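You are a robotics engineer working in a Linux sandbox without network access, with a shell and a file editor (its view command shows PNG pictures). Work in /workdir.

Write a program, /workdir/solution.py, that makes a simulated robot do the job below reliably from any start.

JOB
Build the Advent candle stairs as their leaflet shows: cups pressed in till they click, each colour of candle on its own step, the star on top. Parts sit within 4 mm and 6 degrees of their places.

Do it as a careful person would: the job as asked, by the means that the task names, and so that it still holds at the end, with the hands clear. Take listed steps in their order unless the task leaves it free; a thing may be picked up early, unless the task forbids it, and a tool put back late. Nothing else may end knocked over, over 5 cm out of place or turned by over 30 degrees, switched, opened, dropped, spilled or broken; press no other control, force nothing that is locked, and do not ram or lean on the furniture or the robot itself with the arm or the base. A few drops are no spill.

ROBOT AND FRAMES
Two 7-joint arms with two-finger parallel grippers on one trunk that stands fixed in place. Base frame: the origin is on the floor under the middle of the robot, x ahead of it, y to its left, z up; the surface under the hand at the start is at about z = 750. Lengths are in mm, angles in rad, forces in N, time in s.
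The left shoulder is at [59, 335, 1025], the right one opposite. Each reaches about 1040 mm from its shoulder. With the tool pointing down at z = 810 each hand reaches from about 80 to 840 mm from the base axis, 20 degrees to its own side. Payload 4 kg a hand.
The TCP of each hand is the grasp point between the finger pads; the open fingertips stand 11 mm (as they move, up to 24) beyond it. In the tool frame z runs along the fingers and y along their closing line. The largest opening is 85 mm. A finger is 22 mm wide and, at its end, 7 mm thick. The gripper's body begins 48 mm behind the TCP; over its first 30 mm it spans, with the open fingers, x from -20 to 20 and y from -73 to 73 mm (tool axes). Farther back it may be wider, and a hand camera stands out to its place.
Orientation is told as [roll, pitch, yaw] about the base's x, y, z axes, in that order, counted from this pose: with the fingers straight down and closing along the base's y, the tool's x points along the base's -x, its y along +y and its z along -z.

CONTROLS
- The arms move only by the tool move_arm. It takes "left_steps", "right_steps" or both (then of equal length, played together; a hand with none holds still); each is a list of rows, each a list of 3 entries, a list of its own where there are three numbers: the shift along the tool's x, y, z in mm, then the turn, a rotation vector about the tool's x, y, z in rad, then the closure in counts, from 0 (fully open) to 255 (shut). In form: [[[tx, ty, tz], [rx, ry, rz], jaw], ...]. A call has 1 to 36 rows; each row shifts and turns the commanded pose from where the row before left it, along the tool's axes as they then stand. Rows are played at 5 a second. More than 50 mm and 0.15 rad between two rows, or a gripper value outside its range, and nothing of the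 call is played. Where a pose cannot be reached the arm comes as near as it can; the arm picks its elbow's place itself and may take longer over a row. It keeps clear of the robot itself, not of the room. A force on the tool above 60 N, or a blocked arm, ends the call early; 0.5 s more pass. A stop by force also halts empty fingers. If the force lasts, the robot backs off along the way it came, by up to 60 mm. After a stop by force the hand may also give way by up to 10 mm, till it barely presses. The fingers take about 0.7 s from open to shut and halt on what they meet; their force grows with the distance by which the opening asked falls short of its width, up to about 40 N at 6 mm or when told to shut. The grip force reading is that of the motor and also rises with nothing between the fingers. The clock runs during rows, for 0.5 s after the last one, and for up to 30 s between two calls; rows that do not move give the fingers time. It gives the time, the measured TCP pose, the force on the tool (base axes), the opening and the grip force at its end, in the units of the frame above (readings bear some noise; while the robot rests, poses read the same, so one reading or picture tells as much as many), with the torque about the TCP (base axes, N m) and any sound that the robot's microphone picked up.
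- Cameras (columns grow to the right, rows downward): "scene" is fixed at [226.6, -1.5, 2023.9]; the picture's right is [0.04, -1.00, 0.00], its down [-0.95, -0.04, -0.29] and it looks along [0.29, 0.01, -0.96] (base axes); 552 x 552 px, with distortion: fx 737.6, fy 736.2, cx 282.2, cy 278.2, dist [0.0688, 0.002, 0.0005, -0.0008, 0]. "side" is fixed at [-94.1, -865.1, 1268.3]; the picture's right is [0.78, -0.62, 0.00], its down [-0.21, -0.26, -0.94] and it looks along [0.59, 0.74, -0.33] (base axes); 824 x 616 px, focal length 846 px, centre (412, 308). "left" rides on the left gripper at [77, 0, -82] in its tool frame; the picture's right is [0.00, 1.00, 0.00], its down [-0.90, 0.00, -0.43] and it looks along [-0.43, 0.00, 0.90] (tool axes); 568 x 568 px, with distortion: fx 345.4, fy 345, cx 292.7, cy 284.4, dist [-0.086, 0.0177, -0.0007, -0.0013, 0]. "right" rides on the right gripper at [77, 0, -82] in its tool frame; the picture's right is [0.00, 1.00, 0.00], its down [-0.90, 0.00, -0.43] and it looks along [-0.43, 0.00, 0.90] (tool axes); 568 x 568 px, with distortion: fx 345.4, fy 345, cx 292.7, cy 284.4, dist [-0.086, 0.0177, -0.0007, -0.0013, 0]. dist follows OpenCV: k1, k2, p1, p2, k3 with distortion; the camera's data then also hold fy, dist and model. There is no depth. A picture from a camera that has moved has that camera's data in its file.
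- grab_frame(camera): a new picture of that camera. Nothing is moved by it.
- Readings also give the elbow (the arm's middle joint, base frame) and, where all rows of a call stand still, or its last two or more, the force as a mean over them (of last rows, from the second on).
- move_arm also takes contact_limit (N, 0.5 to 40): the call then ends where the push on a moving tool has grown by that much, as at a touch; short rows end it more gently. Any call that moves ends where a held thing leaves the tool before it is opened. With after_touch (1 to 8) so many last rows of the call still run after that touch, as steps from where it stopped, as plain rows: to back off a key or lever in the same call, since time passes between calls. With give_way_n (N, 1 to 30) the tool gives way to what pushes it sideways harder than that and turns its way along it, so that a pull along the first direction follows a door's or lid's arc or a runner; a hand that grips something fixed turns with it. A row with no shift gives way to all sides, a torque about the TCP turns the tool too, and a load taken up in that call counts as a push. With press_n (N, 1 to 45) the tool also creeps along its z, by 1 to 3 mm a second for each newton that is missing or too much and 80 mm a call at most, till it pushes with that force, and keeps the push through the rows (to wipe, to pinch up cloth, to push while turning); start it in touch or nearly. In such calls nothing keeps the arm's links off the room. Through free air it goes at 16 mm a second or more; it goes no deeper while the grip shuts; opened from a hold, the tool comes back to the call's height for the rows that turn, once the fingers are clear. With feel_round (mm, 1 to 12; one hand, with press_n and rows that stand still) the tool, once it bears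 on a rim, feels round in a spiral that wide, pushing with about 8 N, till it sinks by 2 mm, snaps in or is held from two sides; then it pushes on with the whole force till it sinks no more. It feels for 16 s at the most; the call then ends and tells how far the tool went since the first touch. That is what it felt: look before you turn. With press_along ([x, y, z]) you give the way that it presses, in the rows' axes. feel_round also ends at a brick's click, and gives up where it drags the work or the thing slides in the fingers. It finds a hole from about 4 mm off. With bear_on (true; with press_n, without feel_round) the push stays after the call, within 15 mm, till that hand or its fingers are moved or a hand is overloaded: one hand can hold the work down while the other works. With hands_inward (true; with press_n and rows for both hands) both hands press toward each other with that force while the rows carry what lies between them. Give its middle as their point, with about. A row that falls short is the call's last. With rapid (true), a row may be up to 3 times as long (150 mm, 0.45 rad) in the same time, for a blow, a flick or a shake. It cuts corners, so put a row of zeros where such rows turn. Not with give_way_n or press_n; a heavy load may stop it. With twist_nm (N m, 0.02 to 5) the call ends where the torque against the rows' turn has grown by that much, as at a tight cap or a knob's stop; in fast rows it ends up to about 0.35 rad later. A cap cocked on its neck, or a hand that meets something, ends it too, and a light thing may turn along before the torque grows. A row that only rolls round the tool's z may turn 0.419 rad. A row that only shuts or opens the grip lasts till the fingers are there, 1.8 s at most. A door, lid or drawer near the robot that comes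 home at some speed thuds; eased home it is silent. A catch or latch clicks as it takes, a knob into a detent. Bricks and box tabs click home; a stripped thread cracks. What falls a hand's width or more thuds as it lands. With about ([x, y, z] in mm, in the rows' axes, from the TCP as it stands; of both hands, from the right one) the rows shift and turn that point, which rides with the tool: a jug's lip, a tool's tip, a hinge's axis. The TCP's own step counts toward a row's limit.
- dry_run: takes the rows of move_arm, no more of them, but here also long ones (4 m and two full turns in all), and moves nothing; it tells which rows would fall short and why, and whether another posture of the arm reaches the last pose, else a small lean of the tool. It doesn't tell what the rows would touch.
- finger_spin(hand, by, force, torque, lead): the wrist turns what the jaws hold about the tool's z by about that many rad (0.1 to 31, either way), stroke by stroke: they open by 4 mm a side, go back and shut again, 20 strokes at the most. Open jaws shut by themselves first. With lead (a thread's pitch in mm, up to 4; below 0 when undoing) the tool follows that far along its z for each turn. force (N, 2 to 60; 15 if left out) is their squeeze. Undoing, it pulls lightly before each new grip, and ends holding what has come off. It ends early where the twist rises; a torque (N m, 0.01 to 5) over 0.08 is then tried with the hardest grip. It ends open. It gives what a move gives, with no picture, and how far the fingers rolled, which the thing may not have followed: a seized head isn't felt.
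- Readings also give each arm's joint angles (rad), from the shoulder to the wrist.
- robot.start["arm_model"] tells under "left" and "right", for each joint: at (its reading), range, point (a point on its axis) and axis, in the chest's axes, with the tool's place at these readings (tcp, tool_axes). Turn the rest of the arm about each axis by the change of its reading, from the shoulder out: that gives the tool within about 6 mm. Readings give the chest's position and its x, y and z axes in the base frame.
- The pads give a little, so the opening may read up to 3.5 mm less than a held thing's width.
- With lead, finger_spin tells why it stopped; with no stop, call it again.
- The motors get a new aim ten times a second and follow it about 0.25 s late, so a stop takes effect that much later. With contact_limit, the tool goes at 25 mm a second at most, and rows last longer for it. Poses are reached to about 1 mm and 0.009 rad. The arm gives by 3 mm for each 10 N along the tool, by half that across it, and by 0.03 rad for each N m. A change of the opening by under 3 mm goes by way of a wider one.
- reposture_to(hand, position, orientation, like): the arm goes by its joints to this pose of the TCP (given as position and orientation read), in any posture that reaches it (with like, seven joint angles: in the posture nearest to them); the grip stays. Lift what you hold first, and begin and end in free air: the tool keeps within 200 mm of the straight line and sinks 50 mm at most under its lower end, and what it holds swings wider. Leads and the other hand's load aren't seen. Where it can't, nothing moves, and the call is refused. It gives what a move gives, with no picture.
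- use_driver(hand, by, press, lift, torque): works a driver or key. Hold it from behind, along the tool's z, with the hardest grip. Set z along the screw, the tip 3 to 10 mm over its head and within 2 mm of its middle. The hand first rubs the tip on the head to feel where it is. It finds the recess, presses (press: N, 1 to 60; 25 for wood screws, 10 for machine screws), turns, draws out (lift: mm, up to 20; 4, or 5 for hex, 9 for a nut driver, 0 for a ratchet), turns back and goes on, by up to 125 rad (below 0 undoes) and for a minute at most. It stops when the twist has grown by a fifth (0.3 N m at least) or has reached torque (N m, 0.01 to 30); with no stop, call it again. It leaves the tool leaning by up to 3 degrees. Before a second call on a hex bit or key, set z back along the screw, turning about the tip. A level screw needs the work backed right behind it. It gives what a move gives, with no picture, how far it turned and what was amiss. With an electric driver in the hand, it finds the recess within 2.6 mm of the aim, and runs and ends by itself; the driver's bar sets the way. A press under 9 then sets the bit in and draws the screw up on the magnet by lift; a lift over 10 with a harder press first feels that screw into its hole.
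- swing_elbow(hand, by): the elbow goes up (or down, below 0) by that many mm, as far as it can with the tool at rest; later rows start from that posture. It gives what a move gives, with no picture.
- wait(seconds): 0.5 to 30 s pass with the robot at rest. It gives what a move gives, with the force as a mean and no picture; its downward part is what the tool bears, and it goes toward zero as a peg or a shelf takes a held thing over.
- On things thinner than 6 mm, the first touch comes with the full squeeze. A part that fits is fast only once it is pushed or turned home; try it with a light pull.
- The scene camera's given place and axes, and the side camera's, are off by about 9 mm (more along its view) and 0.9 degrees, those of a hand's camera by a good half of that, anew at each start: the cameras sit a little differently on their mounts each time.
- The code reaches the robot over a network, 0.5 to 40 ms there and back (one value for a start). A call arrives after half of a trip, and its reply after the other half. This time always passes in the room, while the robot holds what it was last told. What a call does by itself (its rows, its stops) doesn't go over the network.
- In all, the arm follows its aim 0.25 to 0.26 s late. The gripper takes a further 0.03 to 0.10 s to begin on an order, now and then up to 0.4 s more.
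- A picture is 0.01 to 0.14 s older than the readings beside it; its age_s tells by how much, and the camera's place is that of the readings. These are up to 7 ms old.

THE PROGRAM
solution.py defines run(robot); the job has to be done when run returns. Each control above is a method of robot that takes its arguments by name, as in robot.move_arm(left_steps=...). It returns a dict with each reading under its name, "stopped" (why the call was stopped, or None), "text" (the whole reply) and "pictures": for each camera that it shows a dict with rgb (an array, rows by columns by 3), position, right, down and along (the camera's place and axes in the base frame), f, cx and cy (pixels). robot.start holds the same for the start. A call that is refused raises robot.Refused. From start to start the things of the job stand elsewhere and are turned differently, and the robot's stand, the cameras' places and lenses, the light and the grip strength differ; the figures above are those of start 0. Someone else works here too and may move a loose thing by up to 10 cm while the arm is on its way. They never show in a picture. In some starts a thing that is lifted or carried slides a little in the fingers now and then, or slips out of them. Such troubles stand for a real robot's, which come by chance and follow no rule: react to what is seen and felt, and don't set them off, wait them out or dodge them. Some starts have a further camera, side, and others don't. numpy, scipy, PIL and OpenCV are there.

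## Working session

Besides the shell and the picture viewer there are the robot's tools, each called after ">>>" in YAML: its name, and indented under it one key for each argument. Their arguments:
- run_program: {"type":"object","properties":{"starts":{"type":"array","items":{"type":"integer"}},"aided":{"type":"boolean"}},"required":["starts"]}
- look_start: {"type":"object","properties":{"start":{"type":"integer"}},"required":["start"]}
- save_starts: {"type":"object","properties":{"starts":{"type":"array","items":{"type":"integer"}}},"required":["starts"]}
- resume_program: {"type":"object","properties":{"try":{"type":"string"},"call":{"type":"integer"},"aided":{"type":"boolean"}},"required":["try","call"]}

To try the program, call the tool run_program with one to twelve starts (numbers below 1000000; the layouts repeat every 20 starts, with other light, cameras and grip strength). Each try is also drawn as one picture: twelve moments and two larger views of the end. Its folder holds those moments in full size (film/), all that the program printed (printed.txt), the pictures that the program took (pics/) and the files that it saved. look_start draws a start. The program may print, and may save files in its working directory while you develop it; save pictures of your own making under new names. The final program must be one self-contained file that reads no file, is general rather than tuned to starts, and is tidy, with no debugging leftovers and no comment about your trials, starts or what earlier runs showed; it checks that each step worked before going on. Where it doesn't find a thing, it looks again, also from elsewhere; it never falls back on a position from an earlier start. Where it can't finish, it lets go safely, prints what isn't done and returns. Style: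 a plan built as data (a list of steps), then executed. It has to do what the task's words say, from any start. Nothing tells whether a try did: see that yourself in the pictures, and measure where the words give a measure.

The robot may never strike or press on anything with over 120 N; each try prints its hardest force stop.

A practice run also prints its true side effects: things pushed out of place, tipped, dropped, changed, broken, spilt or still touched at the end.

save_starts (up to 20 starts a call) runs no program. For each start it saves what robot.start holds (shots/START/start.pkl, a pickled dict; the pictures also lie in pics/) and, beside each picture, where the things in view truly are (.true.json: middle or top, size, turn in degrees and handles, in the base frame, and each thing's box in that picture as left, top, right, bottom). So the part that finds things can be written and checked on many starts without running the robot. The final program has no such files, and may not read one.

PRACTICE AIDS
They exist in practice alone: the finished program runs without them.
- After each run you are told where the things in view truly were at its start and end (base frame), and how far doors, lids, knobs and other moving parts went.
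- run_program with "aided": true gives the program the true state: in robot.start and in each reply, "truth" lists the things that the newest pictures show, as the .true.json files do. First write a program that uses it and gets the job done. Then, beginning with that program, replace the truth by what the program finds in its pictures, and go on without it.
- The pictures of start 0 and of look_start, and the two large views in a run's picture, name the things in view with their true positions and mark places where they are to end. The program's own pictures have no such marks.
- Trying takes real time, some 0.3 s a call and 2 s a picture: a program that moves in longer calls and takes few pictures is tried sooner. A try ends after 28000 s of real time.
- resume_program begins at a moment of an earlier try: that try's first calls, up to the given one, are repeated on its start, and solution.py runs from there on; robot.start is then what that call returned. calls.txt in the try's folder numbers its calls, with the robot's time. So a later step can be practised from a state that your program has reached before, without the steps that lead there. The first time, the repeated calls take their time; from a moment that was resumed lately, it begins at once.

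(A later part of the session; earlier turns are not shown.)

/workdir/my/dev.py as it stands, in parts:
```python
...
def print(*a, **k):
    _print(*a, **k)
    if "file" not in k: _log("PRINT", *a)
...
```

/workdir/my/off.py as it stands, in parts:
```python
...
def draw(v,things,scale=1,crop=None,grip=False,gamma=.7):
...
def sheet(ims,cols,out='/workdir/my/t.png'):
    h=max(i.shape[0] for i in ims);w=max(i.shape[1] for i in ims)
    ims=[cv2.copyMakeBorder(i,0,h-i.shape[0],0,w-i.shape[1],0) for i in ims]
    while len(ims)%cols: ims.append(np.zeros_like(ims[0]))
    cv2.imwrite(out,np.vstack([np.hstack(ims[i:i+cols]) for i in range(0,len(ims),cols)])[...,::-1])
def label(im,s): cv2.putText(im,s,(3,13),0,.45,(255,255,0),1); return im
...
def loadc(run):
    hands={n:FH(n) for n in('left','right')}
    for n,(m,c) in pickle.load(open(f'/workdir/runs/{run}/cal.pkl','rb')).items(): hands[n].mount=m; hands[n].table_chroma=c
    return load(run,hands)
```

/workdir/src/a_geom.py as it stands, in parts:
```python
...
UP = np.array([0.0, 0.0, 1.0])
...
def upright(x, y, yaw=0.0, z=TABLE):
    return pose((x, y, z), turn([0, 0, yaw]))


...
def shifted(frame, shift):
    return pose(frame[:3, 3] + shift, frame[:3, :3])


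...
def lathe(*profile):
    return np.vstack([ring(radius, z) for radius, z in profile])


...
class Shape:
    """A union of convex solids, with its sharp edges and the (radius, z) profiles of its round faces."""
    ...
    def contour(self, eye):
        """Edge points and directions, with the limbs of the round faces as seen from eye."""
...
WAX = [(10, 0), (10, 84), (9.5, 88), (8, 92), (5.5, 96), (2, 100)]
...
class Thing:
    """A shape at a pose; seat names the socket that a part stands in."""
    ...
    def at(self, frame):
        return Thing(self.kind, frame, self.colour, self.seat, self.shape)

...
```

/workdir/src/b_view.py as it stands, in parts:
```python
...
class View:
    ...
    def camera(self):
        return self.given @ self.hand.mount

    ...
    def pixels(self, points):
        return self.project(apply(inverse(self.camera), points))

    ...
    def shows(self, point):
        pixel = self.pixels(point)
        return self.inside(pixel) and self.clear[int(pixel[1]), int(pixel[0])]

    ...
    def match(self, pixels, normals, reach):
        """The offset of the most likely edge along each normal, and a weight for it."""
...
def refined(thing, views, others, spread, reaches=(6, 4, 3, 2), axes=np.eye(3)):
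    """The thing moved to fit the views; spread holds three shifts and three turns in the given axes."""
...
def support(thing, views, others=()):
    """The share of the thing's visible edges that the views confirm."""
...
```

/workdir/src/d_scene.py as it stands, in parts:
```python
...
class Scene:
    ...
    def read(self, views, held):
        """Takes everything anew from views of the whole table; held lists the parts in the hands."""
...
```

```bash
cd /workdir; cat src/g_job.py
```

```text
# ---------------------------------------------------------------- the job

# Poses of the left hand as (x, y, z, yaw); the right hand takes their mirror images.
PARKED = (360, 400, 1100, 0.5)
OVERVIEW = [(370, 300, 1120, 0.3), (370, 90, 1120, 0.0), (530, 200, 1100, 0.1)]
FURTHER_VIEWS = [(330, 500, 1100, 1.1), (560, 440, 1080, 1.6), (560, 40, 1080, 1.3), (330, 130, 1080, 2.2)]
ROUND_THE_HOLDER = [(-10, 60, 980, 0.0), (-50, 70, 930, 1.0), (-60, 70, 950, 2.0)]
# Sideways offsets at which a part is tried in its socket, one after the other.
PROBES = [(0, 0), (0, 0), (1.3, 0), (-1.3, 0), (0, 1.3), (0, -1.3)]
TOUCH = 4.0
CLICK_FORCES = (16.0, 28.0, 38.0)
ATTEMPTS = 8


def describe(step):
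    kind, colour, index = step
    return f"{colour + ' ' if colour else ''}{kind} on step {index + 1}"


class Job:
    def __init__(self, robot):
        readings = dict(robot.start)
        self.robot, self.scene = robot, Scene()
        self.hands = [Hand(robot, name, readings) for name in ("left", "right")]
        self.calibrated, self.in_doubt = False, True

    # ------------------------------------------------------------ getting about

    def travel(self, hand, goal, opening=None):
        """Goes to the safe height above the goal; an empty hand takes the opening on its way."""
        points = body(opening or hand.opening, hand.load)
        path = route(self.scene, hand, hand.pose, goal, points)
        if path[0][2, 3] > hand.pose[2, 3] + 3:
            hand.move([shifted(hand.pose, min(24, path[0][2, 3] - hand.pose[2, 3]) * UP), path[0]], 22)
        if opening and not hand.load:
            hand.set_opening(opening)
        hand.move(path[1:])

    def park(self, hand):
        home = hand.station(*PARKED)
        if np.linalg.norm((hand.pose - home)[:3, 3]) > 15:
            self.travel(hand, home, WIDE)

    def make_way_for(self, hand):
        self.park(next(other for other in self.hands if other is not hand))

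    def back_off(self):
        """Brings both hands up and aside, in their usual posture."""
        for hand in sorted(self.hands, key=lambda hand: hand.pose[2, 3]):
            hand.play(rows_along(hand.pose, [raised(self.scene, hand.pose, body(hand.opening, hand.load))], hand.jaw, 20, 1))
            home = hand.station(*PARKED)
            if hand.reaches(route(self.scene, hand, hand.pose, home, body(hand.opening, hand.load))):
                self.park(hand)
            else:
                high = shifted(hand.pose, [min(0, 450 - hand.pose[0, 3]), 0, max(0, 1090 - hand.pose[2, 3])])
                hand.play(rows_along(hand.pose, [high], hand.jaw, 45, 1))
            hand.straighten(home)

    # ------------------------------------------------------------ looking

    def views_from(self, stations):
        """Pictures from the poses that stations(hand) gives, as far as they are in reach."""
        views = []
        for hand in self.hands:
            for goal in stations(hand):
                points = body(WIDE, hand.load)
                if (self.scene.crowding(apply(raised(self.scene, goal, points), points)) < 1
                        and hand.reaches(route(self.scene, hand, hand.pose, goal, points))):
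                    self.make_way_for(hand)
                    self.travel(hand, goal, WIDE)
                    views.append(hand.look())
            self.park(hand)
        return views

    def calibrate_cameras(self, views):
        """Finds out how the cameras sit on the hands, from views of the holder from all round."""
        def adjust(holder, views, reach):
            seen = [(view, tracked(holder, [view], [], reach, 8)) for view in views]
            seen = [(view, alone) for view, alone in seen if support(alone, [view]) > 0.5]
            if len({view.hand for view, _ in seen}) < 2:
                raise Trouble("the holder is not in view of both hands")
            good, alone = map(list, zip(*seen))
            return calibrate(good, calibrate(good, [holder], [], alone), [])[0], good

        for hand in self.hands:
            hand.mount = pose()
        found = [(find_fixture("holder", [view], [], 5), view) for view in views[1::len(OVERVIEW)] + views[2::len(OVERVIEW)]]
        found = [(support(holder, [view]), holder) for holder, view in found if holder]
        if not found:
            raise Trouble("the holder is not in view")
        holder = max(found, key=lambda pair: pair[0])[1]
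        holder = adjust(holder.at(upright(*holder.pose[:2, 3], yaw_of(holder.pose))), views, 24)[0]
        self.scene.leaflets = find_leaflets(views)
        x, y = holder.pose[:2, 3]
        close = self.views_from(lambda hand: [hand.station(x + dx, hand.side * y + dy, z, yaw)
                                              for dx, dy, z, yaw in ROUND_THE_HOLDER])
        holder, good = adjust(holder, views + close, 8)
        if sum(view in good and support(holder, [view]) > 0.5 for view in close) < len(close) - 1:
            raise Trouble("the views of the holder do not agree")
        self.scene.fixtures, self.scene.leaflets, self.calibrated = {"holder": holder}, [], True

    def survey(self, step):
        """Looks the table over, and from further places if what the step needs is not seen."""
        self.back_off()
        views = self.views_from(lambda hand: [hand.station(*station) for station in OVERVIEW])
        if not self.calibrated:
            self.calibrate_cameras(views)
        held = [part for hand in self.hands for part in hand.held]
        self.scene.read(views, held)
        if not self.has_all_for(step):
            views += self.views_from(lambda hand: [hand.station(*station) for station in FURTHER_VIEWS])
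            self.scene.read(views, held)
        if not self.has_all_for(step):
            self.examine(Thing(step[0], pose(), step[1]), views)
        if not self.has_all_for(step):
            raise Trouble(f"what is needed for the {describe(step)} is not in view")
        self.in_doubt = False

    def examine(self, wanted, views):
        """Takes close looks at likely places, for a part that may lean on something."""
        for spot in self.scene.spots(wanted, views, 3):
            hand = self.hands[int(spot[1] < 0)]
            ring_round = [hand.station(spot[0] - 15 * np.cos(yaw), hand.side * spot[1] - 15 * np.sin(yaw), 0, yaw)
                          for yaw in (0.3, 1.3, 2.3, 3.3)]
            close = self.views_from(lambda other: ring_round if other is hand else [])
            known = self.scene.known()
            if len(close) > 1:
                part = max((find(wanted, spot, close, known) for find in (find_resting, find_leaning)),
                           key=lambda part: likelihood(part, close, known))
                if self.scene.credit(part, close) > CONVINCING:
                    self.scene.parts.append(part)
                    self.scene.clutter = find_clutter(views, self.scene.known())
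                    return

    def see_again(self, hand, part):
        """Finds the part that the hand is heading for in a new picture."""
        views, scene = [hand.look()], self.scene
        if part.seat and not scene.follow(part.seat.fixture, views):
            raise Trouble(f"the {part.seat.fixture} is no longer there")
        others = scene.known(part)
        if part.seat:
            again = refined(part, views, others, [0.7, 0.7, 0.2, 0.015, 0.015, 0], (3, 2))
        else:
            again = searched(part, views, others, [part.pose], lattice((8, 1), (8, 1), (0, 1)))[0]
            again = refined(again, views, others, [2, 2, 0, 0, 0, 0.1 * np.sin(part.tilt)], (5, 3, 2))
        if (evidence if part.seat else likelihood)(again, views, others) < CONVINCING - 0.05:
            scene.refuted.append(part.middle)
            raise Trouble(f"the {part.kind} is not where it was seen")
        part.pose = again.pose

    def see_load(self, hand, socket, adjust=True):
        """Checks the held part and the fixture below it in a new picture; tells whether the part is clear."""
        view = hand.look()
        views = [view.in_tool_frame()]
        kept = refined(hand.load, views, [], [0.5, 0.4, 0.6, 0.008, 0.012, 0.004], (3, 2))
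        down = -UP @ (hand.pose @ hand.load.pose)[:3, :3]
        slid = searched(hand.load, views, [], [hand.load.pose], np.arange(-8, 26, 0.4)[:, None] * down)[0]
        slid = refined(slid, views, [], [0.8, 0.4, 1.5, 0.008, 0.025, 0.004], (4, 3, 2))
        if np.linalg.norm(slid.middle - kept.middle) > 1.5 and support(slid, views) > support(kept, views) + 0.06:
            hand.load = kept = slid
        elif adjust:
            hand.load = kept
        if socket and not self.scene.follow(socket.fixture, [view], hand.held):
            raise Trouble(f"the {socket.fixture} is no longer there")
        return support(kept, views) > CONVINCING

    def measure_load(self, hand):
        """Finds a part that may have swivelled in the fingers, from pictures against several backgrounds."""
        start, views = hand.pose, []
        for shift in ((0, 0, 0), (-45, 0, 0), (-90, 0, 0)):
            self.travel(hand, shifted(start, shift))
            views.append(hand.look().in_tool_frame())
        load, pinch = hand.load, (0, 0, hand.grip.height)
        frames = [nudged(load.pose, np.r_[0, 0, 0, 0, swivel, 0], pinch) for swivel in lattice((1.0, 0.05))[:, 0]]
        shifts = (lattice((12, 1.5), (0, 1), (20, 1.5)) + [0, 0, 8]) @ load.pose[:3, :3]
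        trials = [refined(trial, views, [], [3, 0.5, 3, 0.02, 0.08, 0.02], (5, 3, 2, 2))
                  for trial in searched(load, views, [], frames, shifts, keep=5)]
        best = max(trials, key=lambda trial: support(trial, views))
        if support(best, views) > support(load, views) + 0.08:
            hand.load = best

    # ------------------------------------------------------------ handling

    def choices(self, part, socket):
        """Lists of goals for a part: its socket, or else places that bring it nearer to that."""
        yield socket_goals(self.scene, [socket])
        if self.scene.free_sockets(part.kind):
            yield socket_goals(self.scene, self.scene.free_sockets(part.kind))
        for tilt in RESTING_TILTS[part.kind]:
            yield table_goals(self.scene, part, tilt)

    def plan_transfer(self, parts, socket):
        for part in parts:
            planner = Planner(self.scene, self.hands, part)
            for goals in self.choices(part, socket):
                for transfer in planner.transfers(goals)[:12]:
                    self.make_way_for(transfer.hand)
                    if transfer.hand.reaches(planner.path(transfer)):
                        return part, transfer
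        raise Trouble(f"there is no way to take hold of a {socket.kind}")

    def plan_placing(self, hand, choices):
        planner, points = Planner(self.scene, [hand], hand.held[0]), body(hand.opening, hand.load)
        for goals in choices:
            options = planner.placings(hand, hand.grip, hand.load.pose, goals)
            options.sort(key=lambda option: option[0] + 0.3 * abs(option[2] - hand.winding(hand.pose)))
            for _, goal, _ in options[:8]:
                tool = goal.pose @ inverse(hand.load.pose)
                if hand.reaches([*route(self.scene, hand, hand.pose, tool, points), tool]):
                    return goal
        raise Trouble(f"there is no way to put the {hand.load.kind} down")

    def pick(self, part, transfer):
        """Grips a part; tells whether it did, or found the part so far off that a new plan is needed."""
        hand, grip, planned = transfer.hand, transfer.grip, part.pose

        def stance():
            return part.pose @ inverse(planned) @ transfer.stance

        def grasp():
            return stance() @ inverse(transfer.hold)

        self.travel(hand, grasp(), grip.opening)
        self.see_again(hand, part)
        if np.linalg.norm((grasp() - transfer.stance @ inverse(transfer.hold))[:3, 3]) > 8:
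            return False
        if hand.feel(shifted(grasp(), 3 * UP), TOUCH + 1, 12):
            raise Trouble(f"the hand met something on its way to the {part.kind}")
        self.see_again(hand, part)
        hand.settle(grasp(), (0, 0, fingertip(grip.width)))
        hold = inverse(hand.pose) @ stance()
        hand.work_fingers(0)
        if not -4 < hand.opening - grip.width < 2.5:
            hand.work_fingers(grip.opening)
            raise Trouble(f"the fingers did not close on the {part.kind} as they should")
        pinch, across = (0, 0, grip.height), hold[:3, :3] @ turn([0, 0, grip.roll])[:, 1]
        centring = np.r_[0, -apply(hold, pinch)[1], 0, swing(across, [0, 1, 0])]
        hand.load, hand.grip = Thing(part.kind, nudged(hold, centring, pinch), part.colour), grip
        self.scene.parts.remove(part)
        return True

    def release(self, hand):
        """Opens the fingers and lifts the hand clear; gives the part as it was left."""
        (part,), hand.load = hand.held, None
        self.scene.parts.append(part)
        hand.work_fingers(hand.grip.width + 10)
        hand.move([shifted(hand.pose, 15 * UP), raised(self.scene, hand.pose, body(hand.opening))], 22)
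        return part

    def set_down(self, hand, goal):
        tool = goal.pose @ inverse(hand.load.pose)
        self.travel(hand, tool)
        self.see_load(hand, None, False)
        drop = apply(hand.pose @ hand.load.pose, part_skin(hand.load.kind))[:, 2].min() - TABLE
        if not hand.feel(shifted(hand.pose, (8 - drop) * UP), TOUCH, 12):
            hand.feel(shifted(hand.pose, -25 * UP), TOUCH - 1, 1.5)
        self.release(hand)
        self.in_doubt = True

    def insert(self, hand, goal):
        """Brings the load into a socket and presses it home; tells whether it did, or needs a new plan."""
        socket = goal.socket

        def seat():
            return self.scene.seat(socket) @ upright(0, 0, goal.turn, 0)

        def tool_at(height, offset=(0, 0)):
            return shifted(seat(), [*offset, height]) @ inverse(hand.load.pose)

        def height():
            return hand.held[0].pose[2, 3] - seat()[2, 3]

        planned = tool_at(0)
        self.travel(hand, planned)
        if not self.see_load(hand, socket):
            self.measure_load(hand)
            self.travel(hand, planned)
        if np.linalg.norm((tool_at(0) - planned)[:3]) > 8 or angle(tool_at(0)[:3, 2], planned[:3, 2]) > 0.1:
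            return False
        if hand.feel(tool_at(socket.depth + 6), TOUCH + 1, 12):
            raise Trouble(f"the {socket.kind} met something above the {socket.fixture}")
        hand.heard_click = False
        for offset in PROBES:
            self.see_load(hand, socket, False)
            hand.settle(tool_at(socket.depth + 3, offset), hand.load.pose[:3, 3])
            hand.feel(shifted(hand.pose, -height() * UP), TOUCH, 1.5)
            if height() < socket.depth - 2.5 and self.press_home(hand, socket, height):
                break
            hand.move([shifted(hand.pose, (socket.depth + 6 - height()) * UP)], 6)
        else:
            raise Trouble(f"the {socket.kind} does not go into the {socket.fixture}")
        part = self.release(hand)
        part.pose, part.seat = seat(), socket
        self.see_again(hand, part)
        return True

    def press_home(self, hand, socket, height):
        """Pushes a part that has entered its socket all the way in; a cup in the holder has to click."""
        def push(force):
            return hand.feel(shifted(hand.pose, -(max(height(), 0) + 4 + 0.8 * force) * UP), force, 1.5)

        if socket[:2] != ("holder", "cup"):
            return push(2 * TOUCH) and abs(height()) < 3
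        for force in CLICK_FORCES:
            if not hand.heard_click:
                push(force)
        if hand.heard_click:
            self.scene.clicked.add(socket)
        return hand.heard_click

    def press_in_place(self, cup):
        """Presses home a cup that stands loosely in the holder."""
        socket = cup.seat
        cup, transfer = self.plan_transfer([cup], socket)
        if self.pick(cup, transfer):
            transfer.hand.heard_click = False
            self.press_home(transfer.hand, socket, lambda: 0)
            self.release(transfer.hand).seat = socket
            self.scene.clicked.add(socket)

    # ------------------------------------------------------------ the steps

    def candidates(self, step):
        """The parts that could serve a step; those towards the low end of the stairs come first."""
        parts = [part for part in self.scene.parts
                 if (part.kind, part.colour) == step[:2] and not (part.seat and part.seat.fixture == "holder")]
        return sorted(parts, key=lambda part: part.middle @ self.scene.fixtures["holder"].pose[:3, 0])

    def is_done(self, step):
        kind, colour, index = step
        part = self.scene.part_in(holder_socket(kind, index))
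        return bool(part) and part.colour == colour and (kind != "cup" or part.seat in self.scene.clicked)

    def has_all_for(self, step):
        return "holder" in self.scene.fixtures and bool(
            self.scene.part_in(holder_socket(step[0], step[2])) or self.candidates(step)
            or any(hand.load for hand in self.hands))

    def advance(self, step):
        """Does the next thing that brings a step nearer to being done."""
        socket = holder_socket(step[0], step[2])
        hand = next((hand for hand in self.hands if hand.load), None)
        if hand:
            (part,) = hand.held
            choices = list(self.choices(part, socket))
            goal = self.plan_placing(hand, choices if (part.kind, part.colour) == step[:2] else choices[1:])
        elif self.scene.part_in(socket) and socket.kind == "cup":
            return self.press_in_place(self.scene.part_in(socket))
        else:
            part, transfer = self.plan_transfer(self.candidates(step), socket)
            if not self.pick(part, transfer):
                return
            hand, goal = transfer.hand, transfer.goal
        (self.insert if goal.socket else self.set_down)(hand, goal)

    def carry_out(self, step):
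        """Works at a step until it is seen to be done; tells whether it is."""
        for _ in range(ATTEMPTS):
            try:
                if self.in_doubt or not self.has_all_for(step):
                    self.survey(step)
                if not self.is_done(step):
                    self.advance(step)
                if self.is_done(step) and not self.in_doubt:
                    return True
            except (Trouble, self.robot.Refused) as trouble:
                print(f"{describe(step)}: {trouble}")
                self.in_doubt = True
        return False

    def let_go(self):
        """Puts down whatever is still held, and brings the hands clear."""
        for hand in self.hands:
            try:
                if hand.load:
                    self.make_way_for(hand)
                    (part,) = hand.held
                    tilts = RESTING_TILTS[part.kind]
                    self.set_down(hand, self.plan_placing(hand, (table_goals(self.scene, part, tilt) for tilt in tilts)))
                self.park(hand)
            except (Trouble, self.robot.Refused) as trouble:
                print(f"clearing up: {trouble}")


def run(robot):
    job = Job(robot)
    finished = all(job.carry_out(step) for step in PLAN)
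    if finished:
        job.in_doubt = True
        finished = all(job.carry_out(step) for step in PLAN)
    job.let_go()
    if finished:
        print("The candle stairs are built.")
    else:
        print("Not done:", ", ".join(describe(step) for step in PLAN if not job.is_done(step)) or "the last check")
```

```bash
cd /workdir; cat my/dev.py my/off.py my/ed.py
```

```text
# ======== development hooks (not part of the final program)
import pickle as _pk, time as _tm, traceback as _tb, sys as _sys
np.set_printoptions(precision=2, suppress=True, linewidth=200)
_LOG = open("log.txt", "w"); _SHOTS = []; _J = {}
def _log(*a):
    print(f"[{_J['job'].hands[0].readings['t']:6.1f}]", *a, file=_LOG, flush=True)
def _wrap(cls, name, before=None, after=None):
    f = getattr(cls, name)
    def g(self, *a, **k):
        if before: before(self, *a, **k)
        t = _tm.process_time()
        r = f(self, *a, **k)
        if after: after(self, r, _tm.process_time() - t, *a, **k)
        return r
    setattr(cls, name, g)
_NAME = {"cup": "candle cup", "candle": "advent candle", "star": "wooden star", "holder": "stepped holder"}
def _truth(thing):
    T = [t for t in _J.get("truth") or [] if t["name"] == _NAME.get(thing.kind, thing.kind)]
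    if not T: return ""
    t = min(T, key=lambda t: np.linalg.norm(np.array(t["centre"]) - thing.middle))
    return f"err {thing.middle - t['centre']} tilt {np.degrees(thing.tilt):.1f}/{t['tilt']}"
class _Robot:
    def __init__(s, r): s.r = r; s.start = r.start; s.Refused = r.Refused
    def __getattr__(s, n):
        def call(**k):
            r = getattr(s.r, n)(**k)
            if r.get("truth"): _J["truth"] = r["truth"]
            extra = [l[:150] for l in r["text"].split("\n") if not l.startswith(("left_", "right_", "chest", "t:", "left joint", "right joint")) and "as much as was asked" not in l]
            if n == "grab_frame":
                rd = _J["job"].hands[0].readings
                f = _sys._getframe(2); tag = f.f_code.co_name
                if tag == "g": tag = _sys._getframe(3).f_code.co_name
                _SHOTS.append((tag, k["camera"], r, {a: b for a, b in rd.items() if a not in ("pictures", "truth", "text", "arm_model")}))
            elif n == "dry_run":
                if "every row is in reach" not in r["text"]: _log("  dry:", r["text"][:230].replace("\n", " | "))
            elif extra: _log("  ", n, extra)
            return r
        return call
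def _feel(h, r, dt, goal, force, stride):
    _log(f"   feel {force} stop={r} left {goal[:3,3]-h.pose[:3,3]} F{h.readings[h.name+'_wrist_force']} w{h.opening}", f"bottom {h.held[0].pose[:3,3]}" if h.load else "")
_wrap(Hand, "feel", after=_feel)
_wrap(Hand, "settle", after=lambda h, r, dt, goal, point=(0,0,0): _log("   settle", apply(goal, point) - apply(h.pose, point)))
_wrap(Hand, "work_fingers", after=lambda h, r, dt, o: _log("   fingers", o, h.opening, h.readings[h.name + "_finger_force"]))
def _lastview(j, hand):
    return [_J["view"]]
_wrap(Hand, "look", after=lambda h, r, dt: _J.__setitem__("view", r))
def _again0(j, hand, part): _J["p0"] = part.pose.copy()
_wrap(Job, "see_again", _again0, lambda j, r, dt, hand, part: _log(f"  again #{len(_SHOTS)-1} {part.kind} d{(part.pose-_J['p0'])[:3,3]} ev {evidence(part,[_J['view']],j.scene.known(part)):.2f}", _truth(part), f"cpu {dt:.1f}"))
def _load0(j, hand, s, a=True): _J["l0"] = hand.load.pose.copy(); _J["f0"] = s and j.scene.seat(s)
def _load1(j, r, dt, hand, s, a=True):
    f = s and j.scene.fixtures[s.fixture]
    _log(f"  load #{len(_SHOTS)-1} d{(hand.load.pose-_J['l0'])[:3,3]} r{np.degrees(turn_vector(hand.load.pose[:3,:3]@_J['l0'][:3,:3].T))} sup {support(hand.held[0],[_J['view']]):.2f}", _truth(hand.held[0]),
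         f"| seat d{(j.scene.seat(s)-_J['f0'])[:3,3]} sup {support(f,[_J['view']],j.scene.known(f)+hand.held):.2f}" if s else "", f"cpu {dt:.1f}")
_wrap(Job, "see_load", _load0, _load1)
_wrap(Job, "measure_load", lambda j,h: _load0(j,h,None), lambda j,r,dt,h: (_log("MEASURE"),_load1(j,r,dt,h,None)))
def _plan1(j, r, dt, parts, socket):
    p, t = r; a = t.stance @ inverse(t.hold); b = t.goal.pose @ inverse(t.hold)
    _log(f"PLAN {p.colour or p.kind} at {p.middle} tilt {np.degrees(p.tilt):.0f} -> {t.goal.socket[:3] if t.goal.socket else t.goal.pose[:3,3]} {t.hand.name} cost {t.cost:.1f} w{t.grip.width}/{t.grip.opening} h{t.grip.height:.0f} lean {np.degrees(t.grip.lean):.0f} yaw {lean_and_yaw(a)[1]:.2f}->{lean_and_yaw(b)[1]:.2f} cpu {dt:.1f}")
_wrap(Job, "plan_transfer", after=_plan1)
_wrap(Job, "plan_placing", after=lambda j, g, dt, *a: _log("PLACING", g.socket[:3] if g.socket else g.pose[:3, 3], f"cpu {dt:.1f}"))
def _read1(s, r, dt, views, held):
    _log(f"READ {len(views)} views to #{len(_SHOTS)-1} cpu {dt:.1f} leaflets {len(s.leaflets)}", {k: (f.pose[:2, 3].round().tolist(), round(float(support(f, views, s.known(f))), 2)) for k, f in s.fixtures.items()})
    _log("    ", "; ".join(f"{p.colour or p.kind} {p.seat[:3:2] if p.seat else p.middle.round()} t{np.degrees(p.tilt):.0f} {(evidence if p.seat else likelihood)(p, views, s.known(p)):.2f}" for p in s.parts))
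_wrap(Scene, "read", after=_read1)
_wrap(Job, "calibrate_cameras", after=lambda j, r, dt, v: _log("CAL", [h.mount[:3, 3] for h in j.hands], f"cpu {dt:.1f}"))
_wrap(Job, "__init__", lambda j, r: _J.__setitem__("job", j))
_print = print
def print(*a, **k):
    _print(*a, **k)
    if "file" not in k: _log("PRINT", *a)
_run = run
def run(robot):
    try:
        _run(_Robot(robot))
    except Exception:
        _log(_tb.format_exc()); _print(_tb.format_exc()[-700:])
    finally:
        j = _J["job"]; _log("END")
        for s in _SHOTS: s[2].pop("text", None)
        _pk.dump(_SHOTS, open("shots.pkl", "wb"))
        _pk.dump({h.name: (h.mount, h.table_chroma) for h in j.hands}, open("cal.pkl", "wb"))
import sys,pickle,json,glob,time,os
import numpy as np
np.set_printoptions(precision=2,suppress=True,linewidth=170)
for f in sorted(glob.glob('/workdir/src/*.py')): exec(compile(open(f).read(),f,'exec'))
DOWN_=np.diag([-1.,1.,-1.])
class FH:
    def __init__(s,n): s.name=n; s.mount=np.eye(4)
def load(run,hands=None):
    hands=hands or {n:FH(n) for n in('left','right')}
    out=[]
    for tag,cam,r,L in pickle.load(open(f'/workdir/runs/{run}/shots.pkl','rb')):
        if cam not in hands: continue
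        h=hands[cam]; h.pose=pose(L[cam+'_position'],Rotation.from_euler('xyz',L[cam+'_orientation']).as_matrix()@DOWN_); h.opening=L[cam+'_gripper_width']
        v=View(r['pictures'][cam],h); v.tag=tag; v.truth=r.get('truth'); v.raw=r['pictures'][cam]['rgb']; out.append(v)
    return hands,out
KIND={'stepped holder':('holder',0),'cup block':('cup block',0),'candle block':('candle block',90),'star block':('star block',90),'candle cup':('cup',0),'advent candle':('candle',0),'wooden star':('star',0)}
def true_things(T):
    out=[]
    for t in T:
        if t['name'] in KIND and t['tilt']<5:
            k,o=KIND[t['name']]; out.append(Thing(k,upright(*t['centre'][:2],np.radians(t['yaw']+o),t['centre'][2]-t['size'][2]/2)))
    return out
def start_truth(s):
    T=[]
    for c in('scene','left','right','side'):
        for t in json.load(open(f'/workdir/shots/{s%20}/pics/000_{c}.true.json'))['things']:
            if not any(u['name']==t['name'] and u['centre']==t['centre'] for u in T): T.append(t)
    return T
def draw(v,things,scale=1,crop=None,grip=False,gamma=.7):
    im=cv2.resize((255*(np.clip(v.rgb,0,255)/255.)**gamma).astype(np.uint8),None,fx=scale,fy=scale,interpolation=cv2.INTER_CUBIC)
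    for t in things:
        _,px,_=v.contour(t,[o for o in things if o is not t])
        for p in px: cv2.circle(im,tuple(np.round(((p+.5)*scale-.5)*8).astype(int)),6,(255,0,255),-1,cv2.LINE_AA,3)
    if grip:
        for s in v.gripper.shape.solids:
            cv2.polylines(im,[cv2.convexHull(((v.pixels(apply(v.tool,s))+.5)*scale).astype(np.int32))],True,(0,255,255),1)
    if crop is not None:
        x0,y0,x1,y1=[int(c*scale) for c in crop]; P=int(400*scale); im=cv2.copyMakeBorder(im,P,P,P,P,0)[y0+P:y1+P,x0+P:x1+P].copy()
    return im
def around(v,t,half): 
    c=v.pixels(t.middle).round(); return (c[0]-half,c[1]-half,c[0]+half,c[1]+half)
def sheet(ims,cols,out='/workdir/my/t.png'):
    h=max(i.shape[0] for i in ims);w=max(i.shape[1] for i in ims)
    ims=[cv2.copyMakeBorder(i,0,h-i.shape[0],0,w-i.shape[1],0) for i in ims]
    while len(ims)%cols: ims.append(np.zeros_like(ims[0]))
    cv2.imwrite(out,np.vstack([np.hstack(ims[i:i+cols]) for i in range(0,len(ims),cols)])[...,::-1])
def label(im,s): cv2.putText(im,s,(3,13),0,.45,(255,255,0),1); return im
def bundle(hands,views,things,others=(),reaches=(14,10,6,4,3,2,2),dz=False):
    names=list(hands)
    def unpack(x):
        mounts={n:hands[n].mount@pose(x[6*i:6*i+3],turn(x[6*i+3:6*i+6])) for i,n in enumerate(names)}
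        o=6*len(names)
        return mounts,[t.at(nudged(t.pose,[x[o+3*i],x[o+3*i+1],0,0,0,x[o+3*i+2]])) for i,t in enumerate(things)]
    def arrange(x):
        m,ts=unpack(x)
        return [(v,v.given@m[v.hand.name],t,[u for u in ts if u is not t]+list(others)) for v in views for t in ts]
    x=fit_edges(arrange,[4,4,4,.01,.01,.01]*len(names)+[3,3,.03]*len(things),reaches)
    m,ts=unpack(x)
    for n in names: hands[n].mount=m[n]
    return ts
def setchroma(V):
    for v in V:
        if getattr(v.hand,'table_chroma',None) is None: v.hand.table_chroma=v.table_chroma()
PAL=np.array([(0,80,0),(255,255,255),(150,90,40),(255,220,0),(255,0,0),(0,255,120),(60,60,255)],np.uint8)

def loadc(run):
    hands={n:FH(n) for n in('left','right')}
    for n,(m,c) in pickle.load(open(f'/workdir/runs/{run}/cal.pkl','rb')).items(): hands[n].mount=m; hands[n].table_chroma=c
    return load(run,hands)
def edit(path, *pairs):
    p='/workdir/'+path; s=open(p).read()
    for old,new in pairs:
        if isinstance(old,tuple):
            a=s.index(old[0]); b=s.index(old[1],a) if old[1] else len(s); s=s[:a]+new+s[b:]
        else:
            assert s.count(old)==1,(s.count(old),old); s=s.replace(old,new)
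    open(p,'w').write(s)
```

```bash
cd /workdir; grep -n "PLAN red" -A 45 runs/007_start32/log.txt | cut -c1-210 | head -80
```

```text
64:[ 247.4] PLAN red at [491.57 254.56 807.81] tilt 1 -> ('holder', 'candle', 0) left cost 7.5 w20/36 h70 lean 7 yaw 3.04->2.98 cpu 5.6
65-[ 256.4]   again #32 candle d[-0.28 -1.2  -0.04] ev 0.70 err [-0.16 -1.08 -0.23] tilt 0.2/0 cpu 0.2
66-[ 260.2]    feel 5.0 stop=False left [1.8  0.31 1.09] F[0.5, -0.4, -0.4] w36.2 
67-[ 260.2]   again #33 candle d[0.44 0.11 0.01] ev 0.67 err [-0.18 -0.9  -0.23] tilt 0.3/0 cpu 0.2
68-[ 263.2]    settle [0.29 0.46 0.39]
69-[ 264.9]    fingers 0 20.0 19.6
70-[ 270.6]   load #34 d[-0.56  0.55 -0.29] r[-0.26 -0.45 -0.01] sup 0.63 err [-0.88 -0.58 -0.62] tilt 0.9/1 | seat d[-0.2  -0.03  0.  ] sup 0.77 cpu 0.4
71-[ 274.9]    feel 5.0 stop=False left [-1.57 -0.22  0.01] F[-0.2, -0.8, -0.4] w20.0 bottom [556.02 -89.09 803.99]
72-[ 274.9]   load #35 d[-0.24  0.27  3.44] r[-0.29 -0.18 -0.01] sup 0.55 err [-0.66 -0.02 -3.45] tilt 0.4/1 | seat d[0.19 0.34 0.  ] sup 0.73 cpu 0.3
73-[ 276.2]    settle [ 0.05  0.2  -0.05]
74-[ 280.1]    feel 4.0 stop=False left [ 0.3  -0.5  -0.35] F[0.7, -0.4, -1.0] w20.0 bottom [554.15 -88.46 778.35]
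75-[ 282.5]    feel 8.0 stop=True left [-0.7   0.7  -6.65] F[0.3, 0.8, 0.5] w20.0 bottom [554.85 -89.16 774.25]
76-[ 284.2]   load #36 d[0. 0. 0.] r[0. 0. 0.] sup 0.41 err [-0.26  0.   -4.15] tilt 0.1/1 | seat d[-0.1  -0.06  0.  ] sup 0.73 cpu 0.3
77-[ 288.2]    settle [-0.15 -0.25 -0.25]
78-[ 292.1]    feel 4.0 stop=False left [-0.2  -0.2  -0.35] F[-0.7, -1.8, 0.0] w20.0 bottom [554.74 -88.44 778.35]
79-[ 294.4]    feel 8.0 stop=True left [-0.5   0.1  -6.75] F[-1.2, 0.6, 0.5] w20.0 bottom [555.18 -88.37 774.35]
80-[ 296.2]   load #37 d[0. 0. 0.] r[0. 0. 0.] sup 0.50 err [-0.18  0.04 -3.45] tilt 0.2/1 | seat d[-0.04  0.07  0.  ] sup 0.74 cpu 0.3
81-[ 298.4]    settle [-0.12  0.32 -0.35]
82-[ 300.9]    feel 4.0 stop=True left [  0.5    0.   -12.95] F[-0.3, -0.2, 0.2] w20.0 bottom [555.3  -88.99 790.95]
83-[ 304.8]    feel 8.0 stop=True left [-0.6  -0.4  -7.05] F[-1.1, -1.1, -0.2] w20.0 bottom [555.88 -88.67 774.65]
84-[ 306.6]   load #38 d[0. 0. 0.] r[0. 0. 0.] sup 0.52 err [-0.18 -0.16 -3.35] tilt 0.2/1 | seat d[ 0.07 -0.02  0.  ] sup 0.73 cpu 0.3
85-[ 310.6]    settle [ 0.65  1.   -0.45]
86-[ 314.5]    feel 4.0 stop=False left [-1.4  -0.3   1.85] F[2.9, 1.6, 0.9] w20.0 bottom [554.31 -89.3  776.15]
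87-[ 316.5]    feel 8.0 stop=True left [ 0.  -0.1 -8.6] F[1.0, 1.1, 1.3] w20.0 bottom [554.44 -89.38 774.36]
88-[ 318.2]   load #39 d[0. 0. 0.] r[0. 0. 0.] sup 0.46 err [ 0.52  0.33 -3.24] tilt 0.3/1 | seat d[0.17 0.   0.  ] sup 0.73 cpu 0.3
89-[ 319.5]    settle [ 0.25 -0.1  -0.66]
90-[ 323.4]    feel 4.0 stop=False left [-0.5   0.4   0.84] F[-0.8, -2.2, -0.4] w20.0 bottom [554.95 -88.18 777.16]
91-[ 325.4]    feel 8.0 stop=True left [-0.3  0.2 -7.6] F[-0.3, -0.8, 1.1] w20.0 bottom [555.15 -88.52 774.36]
92-[ 327.1]   load #40 d[0. 0. 0.] r[0. 0. 0.] sup 0.45 err [-0.3  -0.51 -3.84] tilt 0.3/1 | seat d[-0.27 -0.02  0.  ] sup 0.74 cpu 0.3
93-[ 328.3]    settle [-0.25 -0.38  0.06]
94-[ 332.3]    feel 4.0 stop=False left [ 0.2  -0.5  -0.34] F[-0.2, 0.0, -1.0] w20.0 bottom [554.39 -89.2  778.34]
95-[ 334.5]    feel 8.0 stop=True left [ 0.2  -0.1  -6.94] F[-0.7, -0.4, 1.1] w20.0 bottom [554.4  -89.29 774.55]
96-[ 336.2] PRINT red candle on step 1: the candle does not go into the holder
97-[ 370.9] READ 6 views to #46 cpu 4.0 leaflets 2 {'holder': ([545.0, 7.0], 0.74), 'star block': ([515.0, -209.0], 0.8), 'candle block': ([492.0, 254.0], 0.75), 'cup block': ([384.0, 44.0], 0.85)}
98-[ 370.9]      cup ('holder', 0) t0 0.60; cup ('holder', 1) t0 0.60; cup ('holder', 2) t0 0.61; cup ('holder', 3) t0 0.55; yellow ('star block', 0) t1 0.74; star ('star block', 0) t1 0.69; green ('candle bloc
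99-[ 370.9] PLACING ('holder', 'candle', 0) cpu 0.1
100-[ 379.9]   load #47 d[ 0.07 -0.43 -4.2 ] r[ 0.25 -0.67  0.01] sup 0.67 err [ 0.14 -0.61  0.72] tilt 0.6/1 | seat d[ 0.01 -0.08  0.  ] sup 0.82 cpu 0.3
101-[ 384.4]    feel 5.0 stop=False left [ 0.6  -1.37  3.56] F[0.3, -0.1, -0.5] w19.8 bottom [553.89 -87.2  800.44]
102-[ 384.4]   load #48 d[0. 0. 0.] r[0. 0. 0.] sup 0.52 err [-0.28 -0.3   0.44] tilt 0.2/0 | seat d[0.28 0.13 0.  ] sup 0.77 cpu 0.2
103-[ 385.6]    settle [ 0.01 -0.26 -0.33]
104-[ 389.5]    feel 4.0 stop=False left [ 0.4   0.3  -1.23] F[-0.1, 0.0, -0.5] w19.8 bottom [554.19 -88.43 779.23]
105-[ 391.2]    feel 8.0 stop=True left [  0.1    0.2  -11.13] F[0.4, 0.5, 0.4] w19.8 bottom [554.14 -88.77 778.73]
106-[ 393.0]    fingers 30 30.4 0.1
107-[ 395.1]   again #49 candle d[-0.49  0.15 -0.01] ev 0.70 err [ 0.39 -0.63 -0.01] tilt 0.5/0 cpu 0.3
108-[ 404.0] PLAN yellow at [ 552.65 -222.65  807.83] tilt 1 -> ('holder', 'candle', 1) right cost 7.6 w20/36 h70 lean 7 yaw -2.20->-1.99 cpu 4.5
109-[ 408.4]   again #50 candle d[-0.79 -0.53 -0.02] ev 0.66 err [-0.79 -0.09 -0.19] tilt 0.4/0 cpu 0.2
```

```bash
cd /workdir; cat > my/t.py <<'E'
exec(open('/workdir/my/off.py').read())
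hands,V=loadc('007_start32')
ims=[]
for i in (33,34,35,36):
    v=V[i]; ims.append(label(draw(v,[],1.4,(130,130,460,500)),f'{i} {v.tag}'))
sheet(ims,4)
E
python3 my/t.py
```

```text
(no output)
```

View /workdir/my/t.png

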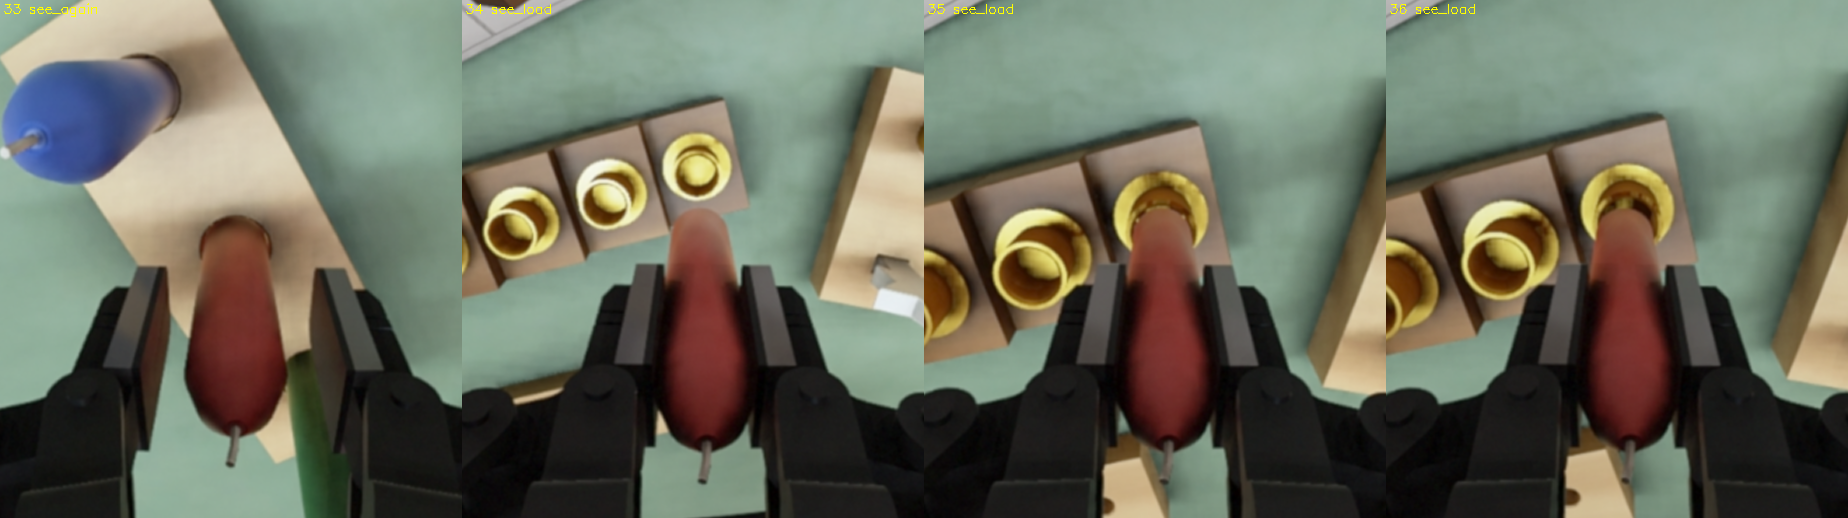

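```bash
cd /workdir; cat > my/t.py <<'E'
exec(open('/workdir/my/off.py').read())
hands,V=loadc('007_start32')
ims=[]
for i in (34,35):
    v=V[i]; t=[t for t in v.truth if t['name']=='advent candle' and np.linalg.norm(np.array(t['centre'])-v.tool[:3,3])<40][0]
    c=Thing('candle',upright(*t['centre'][:2],0,t['centre'][2]-50),'red')
    for dz in (0,-3.5):
        k=refined(c.at(shifted(c.pose,dz*UP)),[v],[],[.5,.5,.3,.008,.008,0],(3,2))
        print(i,dz,k.middle-t['centre'],support(k,[v]))
        ims.append(label(draw(v,[k],2.4,(220,250,380,490)),f'{i} {dz}'))
sheet(ims,4)
E
python3 my/t.py
```

```text
34 0 [-0.51 -0.74 -0.01] 0.5462672428817313
34 -3.5 [ 0.19 -0.5  -3.5 ] 0.4617099812517614
35 0 [ 0.06 -0.13  0.05] 0.5517084061484478
35 -3.5 [-0.36 -0.12 -3.38] 0.5310236085679249
```

View /workdir/my/t.png

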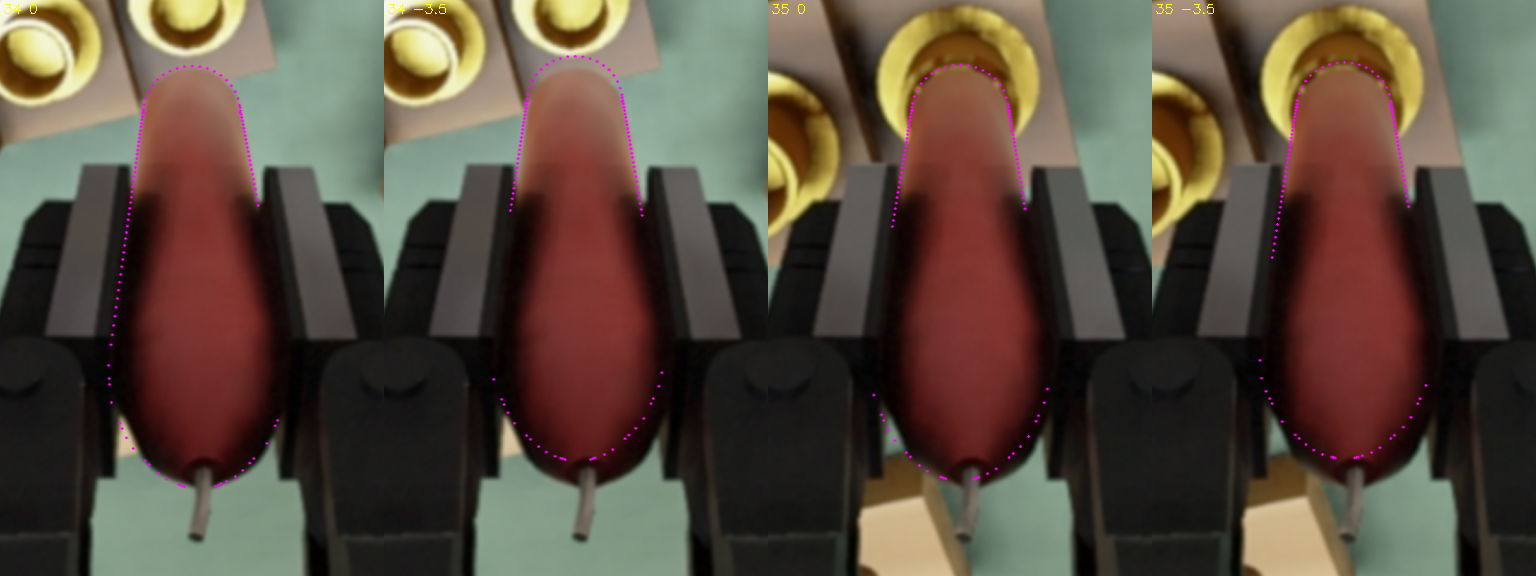

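```bash
cd /workdir; cat > my/t.py <<'E'
exec(open('/workdir/my/off.py').read())
from scipy.optimize import minimize
data=[]
for run in ('007_start31','007_start32','007_start33','007_start38'):
    hands,V=loadc(run)
    for v in V:
        if v.tag not in('see_again','see_load'): continue
        for t in v.truth:
            if t['name']=='advent candle' and t['tilt']<2:
                c=Thing('candle',upright(*t['centre'][:2],0,t['centre'][2]-50),'red')
                if np.linalg.norm(c.middle+50*UP-v.camera[:3,3])<170 and v.shows(c.middle+48*UP):
                    c=refined(c,[v],[],[.7,.7,0,.005,.005,0],(3,2)); data.append((v,c))
print(len(data))
# back-project: for a family of profiles measure the support of the top part only
def mk(P):
    return Shape([lathe(*P)],[],[P])
def score(P,wid=1.0):
    sh=mk(P); s=n=0
    for v,c in data:
        pts,px,nr=v.contour(Thing('x',c.pose,shape=sh))
        k=pts[:,2]>76
        if k.any():
            o,w=v.match(px[k],nr[k],4); s+=(w*np.exp(-(o/wid)**2)).sum(); n+=k.sum()
    return s/n
print(score(WAX))
for P in ([(10,0),(10,84),(8,92),(2,100)],[(10,0),(10,84),(7,94),(2,100)],[(10,0),(10,86),(7,95),(2.5,100)],[(10,0),(10,88),(7,95),(2.5,100)],[(10,0),(10,88),(2.5,100)],[(10,0),(10,86),(2.5,100)],[(10,0),(10,82),(7,93),(2.5,100)]):
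    print(P,score(P,1.5))
best=None
x=np.array([84,8,92,2.5,100.])
f=lambda x:score([(10,0),(10,x[0]),(x[1],x[2]),(x[3],x[4])],1.3)
cur=f(x)
for st in (1,1,.5,.5,.25):
    for i in range(5):
        for sg in (1,-1):
            for _ in range(4):
                y=x.copy(); y[i]+=sg*st*(1 if i%2==0 else .5); s=f(y)
                if s>cur: x,cur=y,s
                else: break
    print(x,cur)
P=[(10,0),(10,x[0]),(x[1],x[2]),(x[3],x[4])]
ims=[]
for v,c in data[::len(data)//10][:10]:
    t=Thing('x',c.pose,shape=mk(P)); p=v.pixels(c.middle+42*UP).round()
    ims.append(draw(v,[t],2.6,(p[0]-60,p[1]-60,p[0]+60,p[1]+60),gamma=.55))
sheet(ims,5)
E
time python3 my/t.py
```

```text
123
0.5392603724256688
[(10, 0), (10, 84), (8, 92), (2, 100)] 0.5619410979878638
[(10, 0), (10, 84), (7, 94), (2, 100)] 0.5700205859998075
[(10, 0), (10, 86), (7, 95), (2.5, 100)] 0.5938481062819703
[(10, 0), (10, 88), (7, 95), (2.5, 100)] 0.5008236517361315
[(10, 0), (10, 88), (2.5, 100)] 0.4843846324195276
[(10, 0), (10, 86), (2.5, 100)] 0.49472396338799124
[(10, 0), (10, 82), (7, 93), (2.5, 100)] 0.36077593139312086
[86.   8.  92.   4.5 98. ] 0.6243408874361626
[86.   8.  92.   5.5 98. ] 0.6407637309931977
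[85.5  8.  92.   5.5 97.5] 0.6474468609235288
[85.5  8.  92.   5.5 97.5] 0.6474468609235288
[85.75  8.   92.    5.62 97.5 ] 0.6493114096043682
real	0m39.029s
user	0m27.326s
sys	0m11.859s
```

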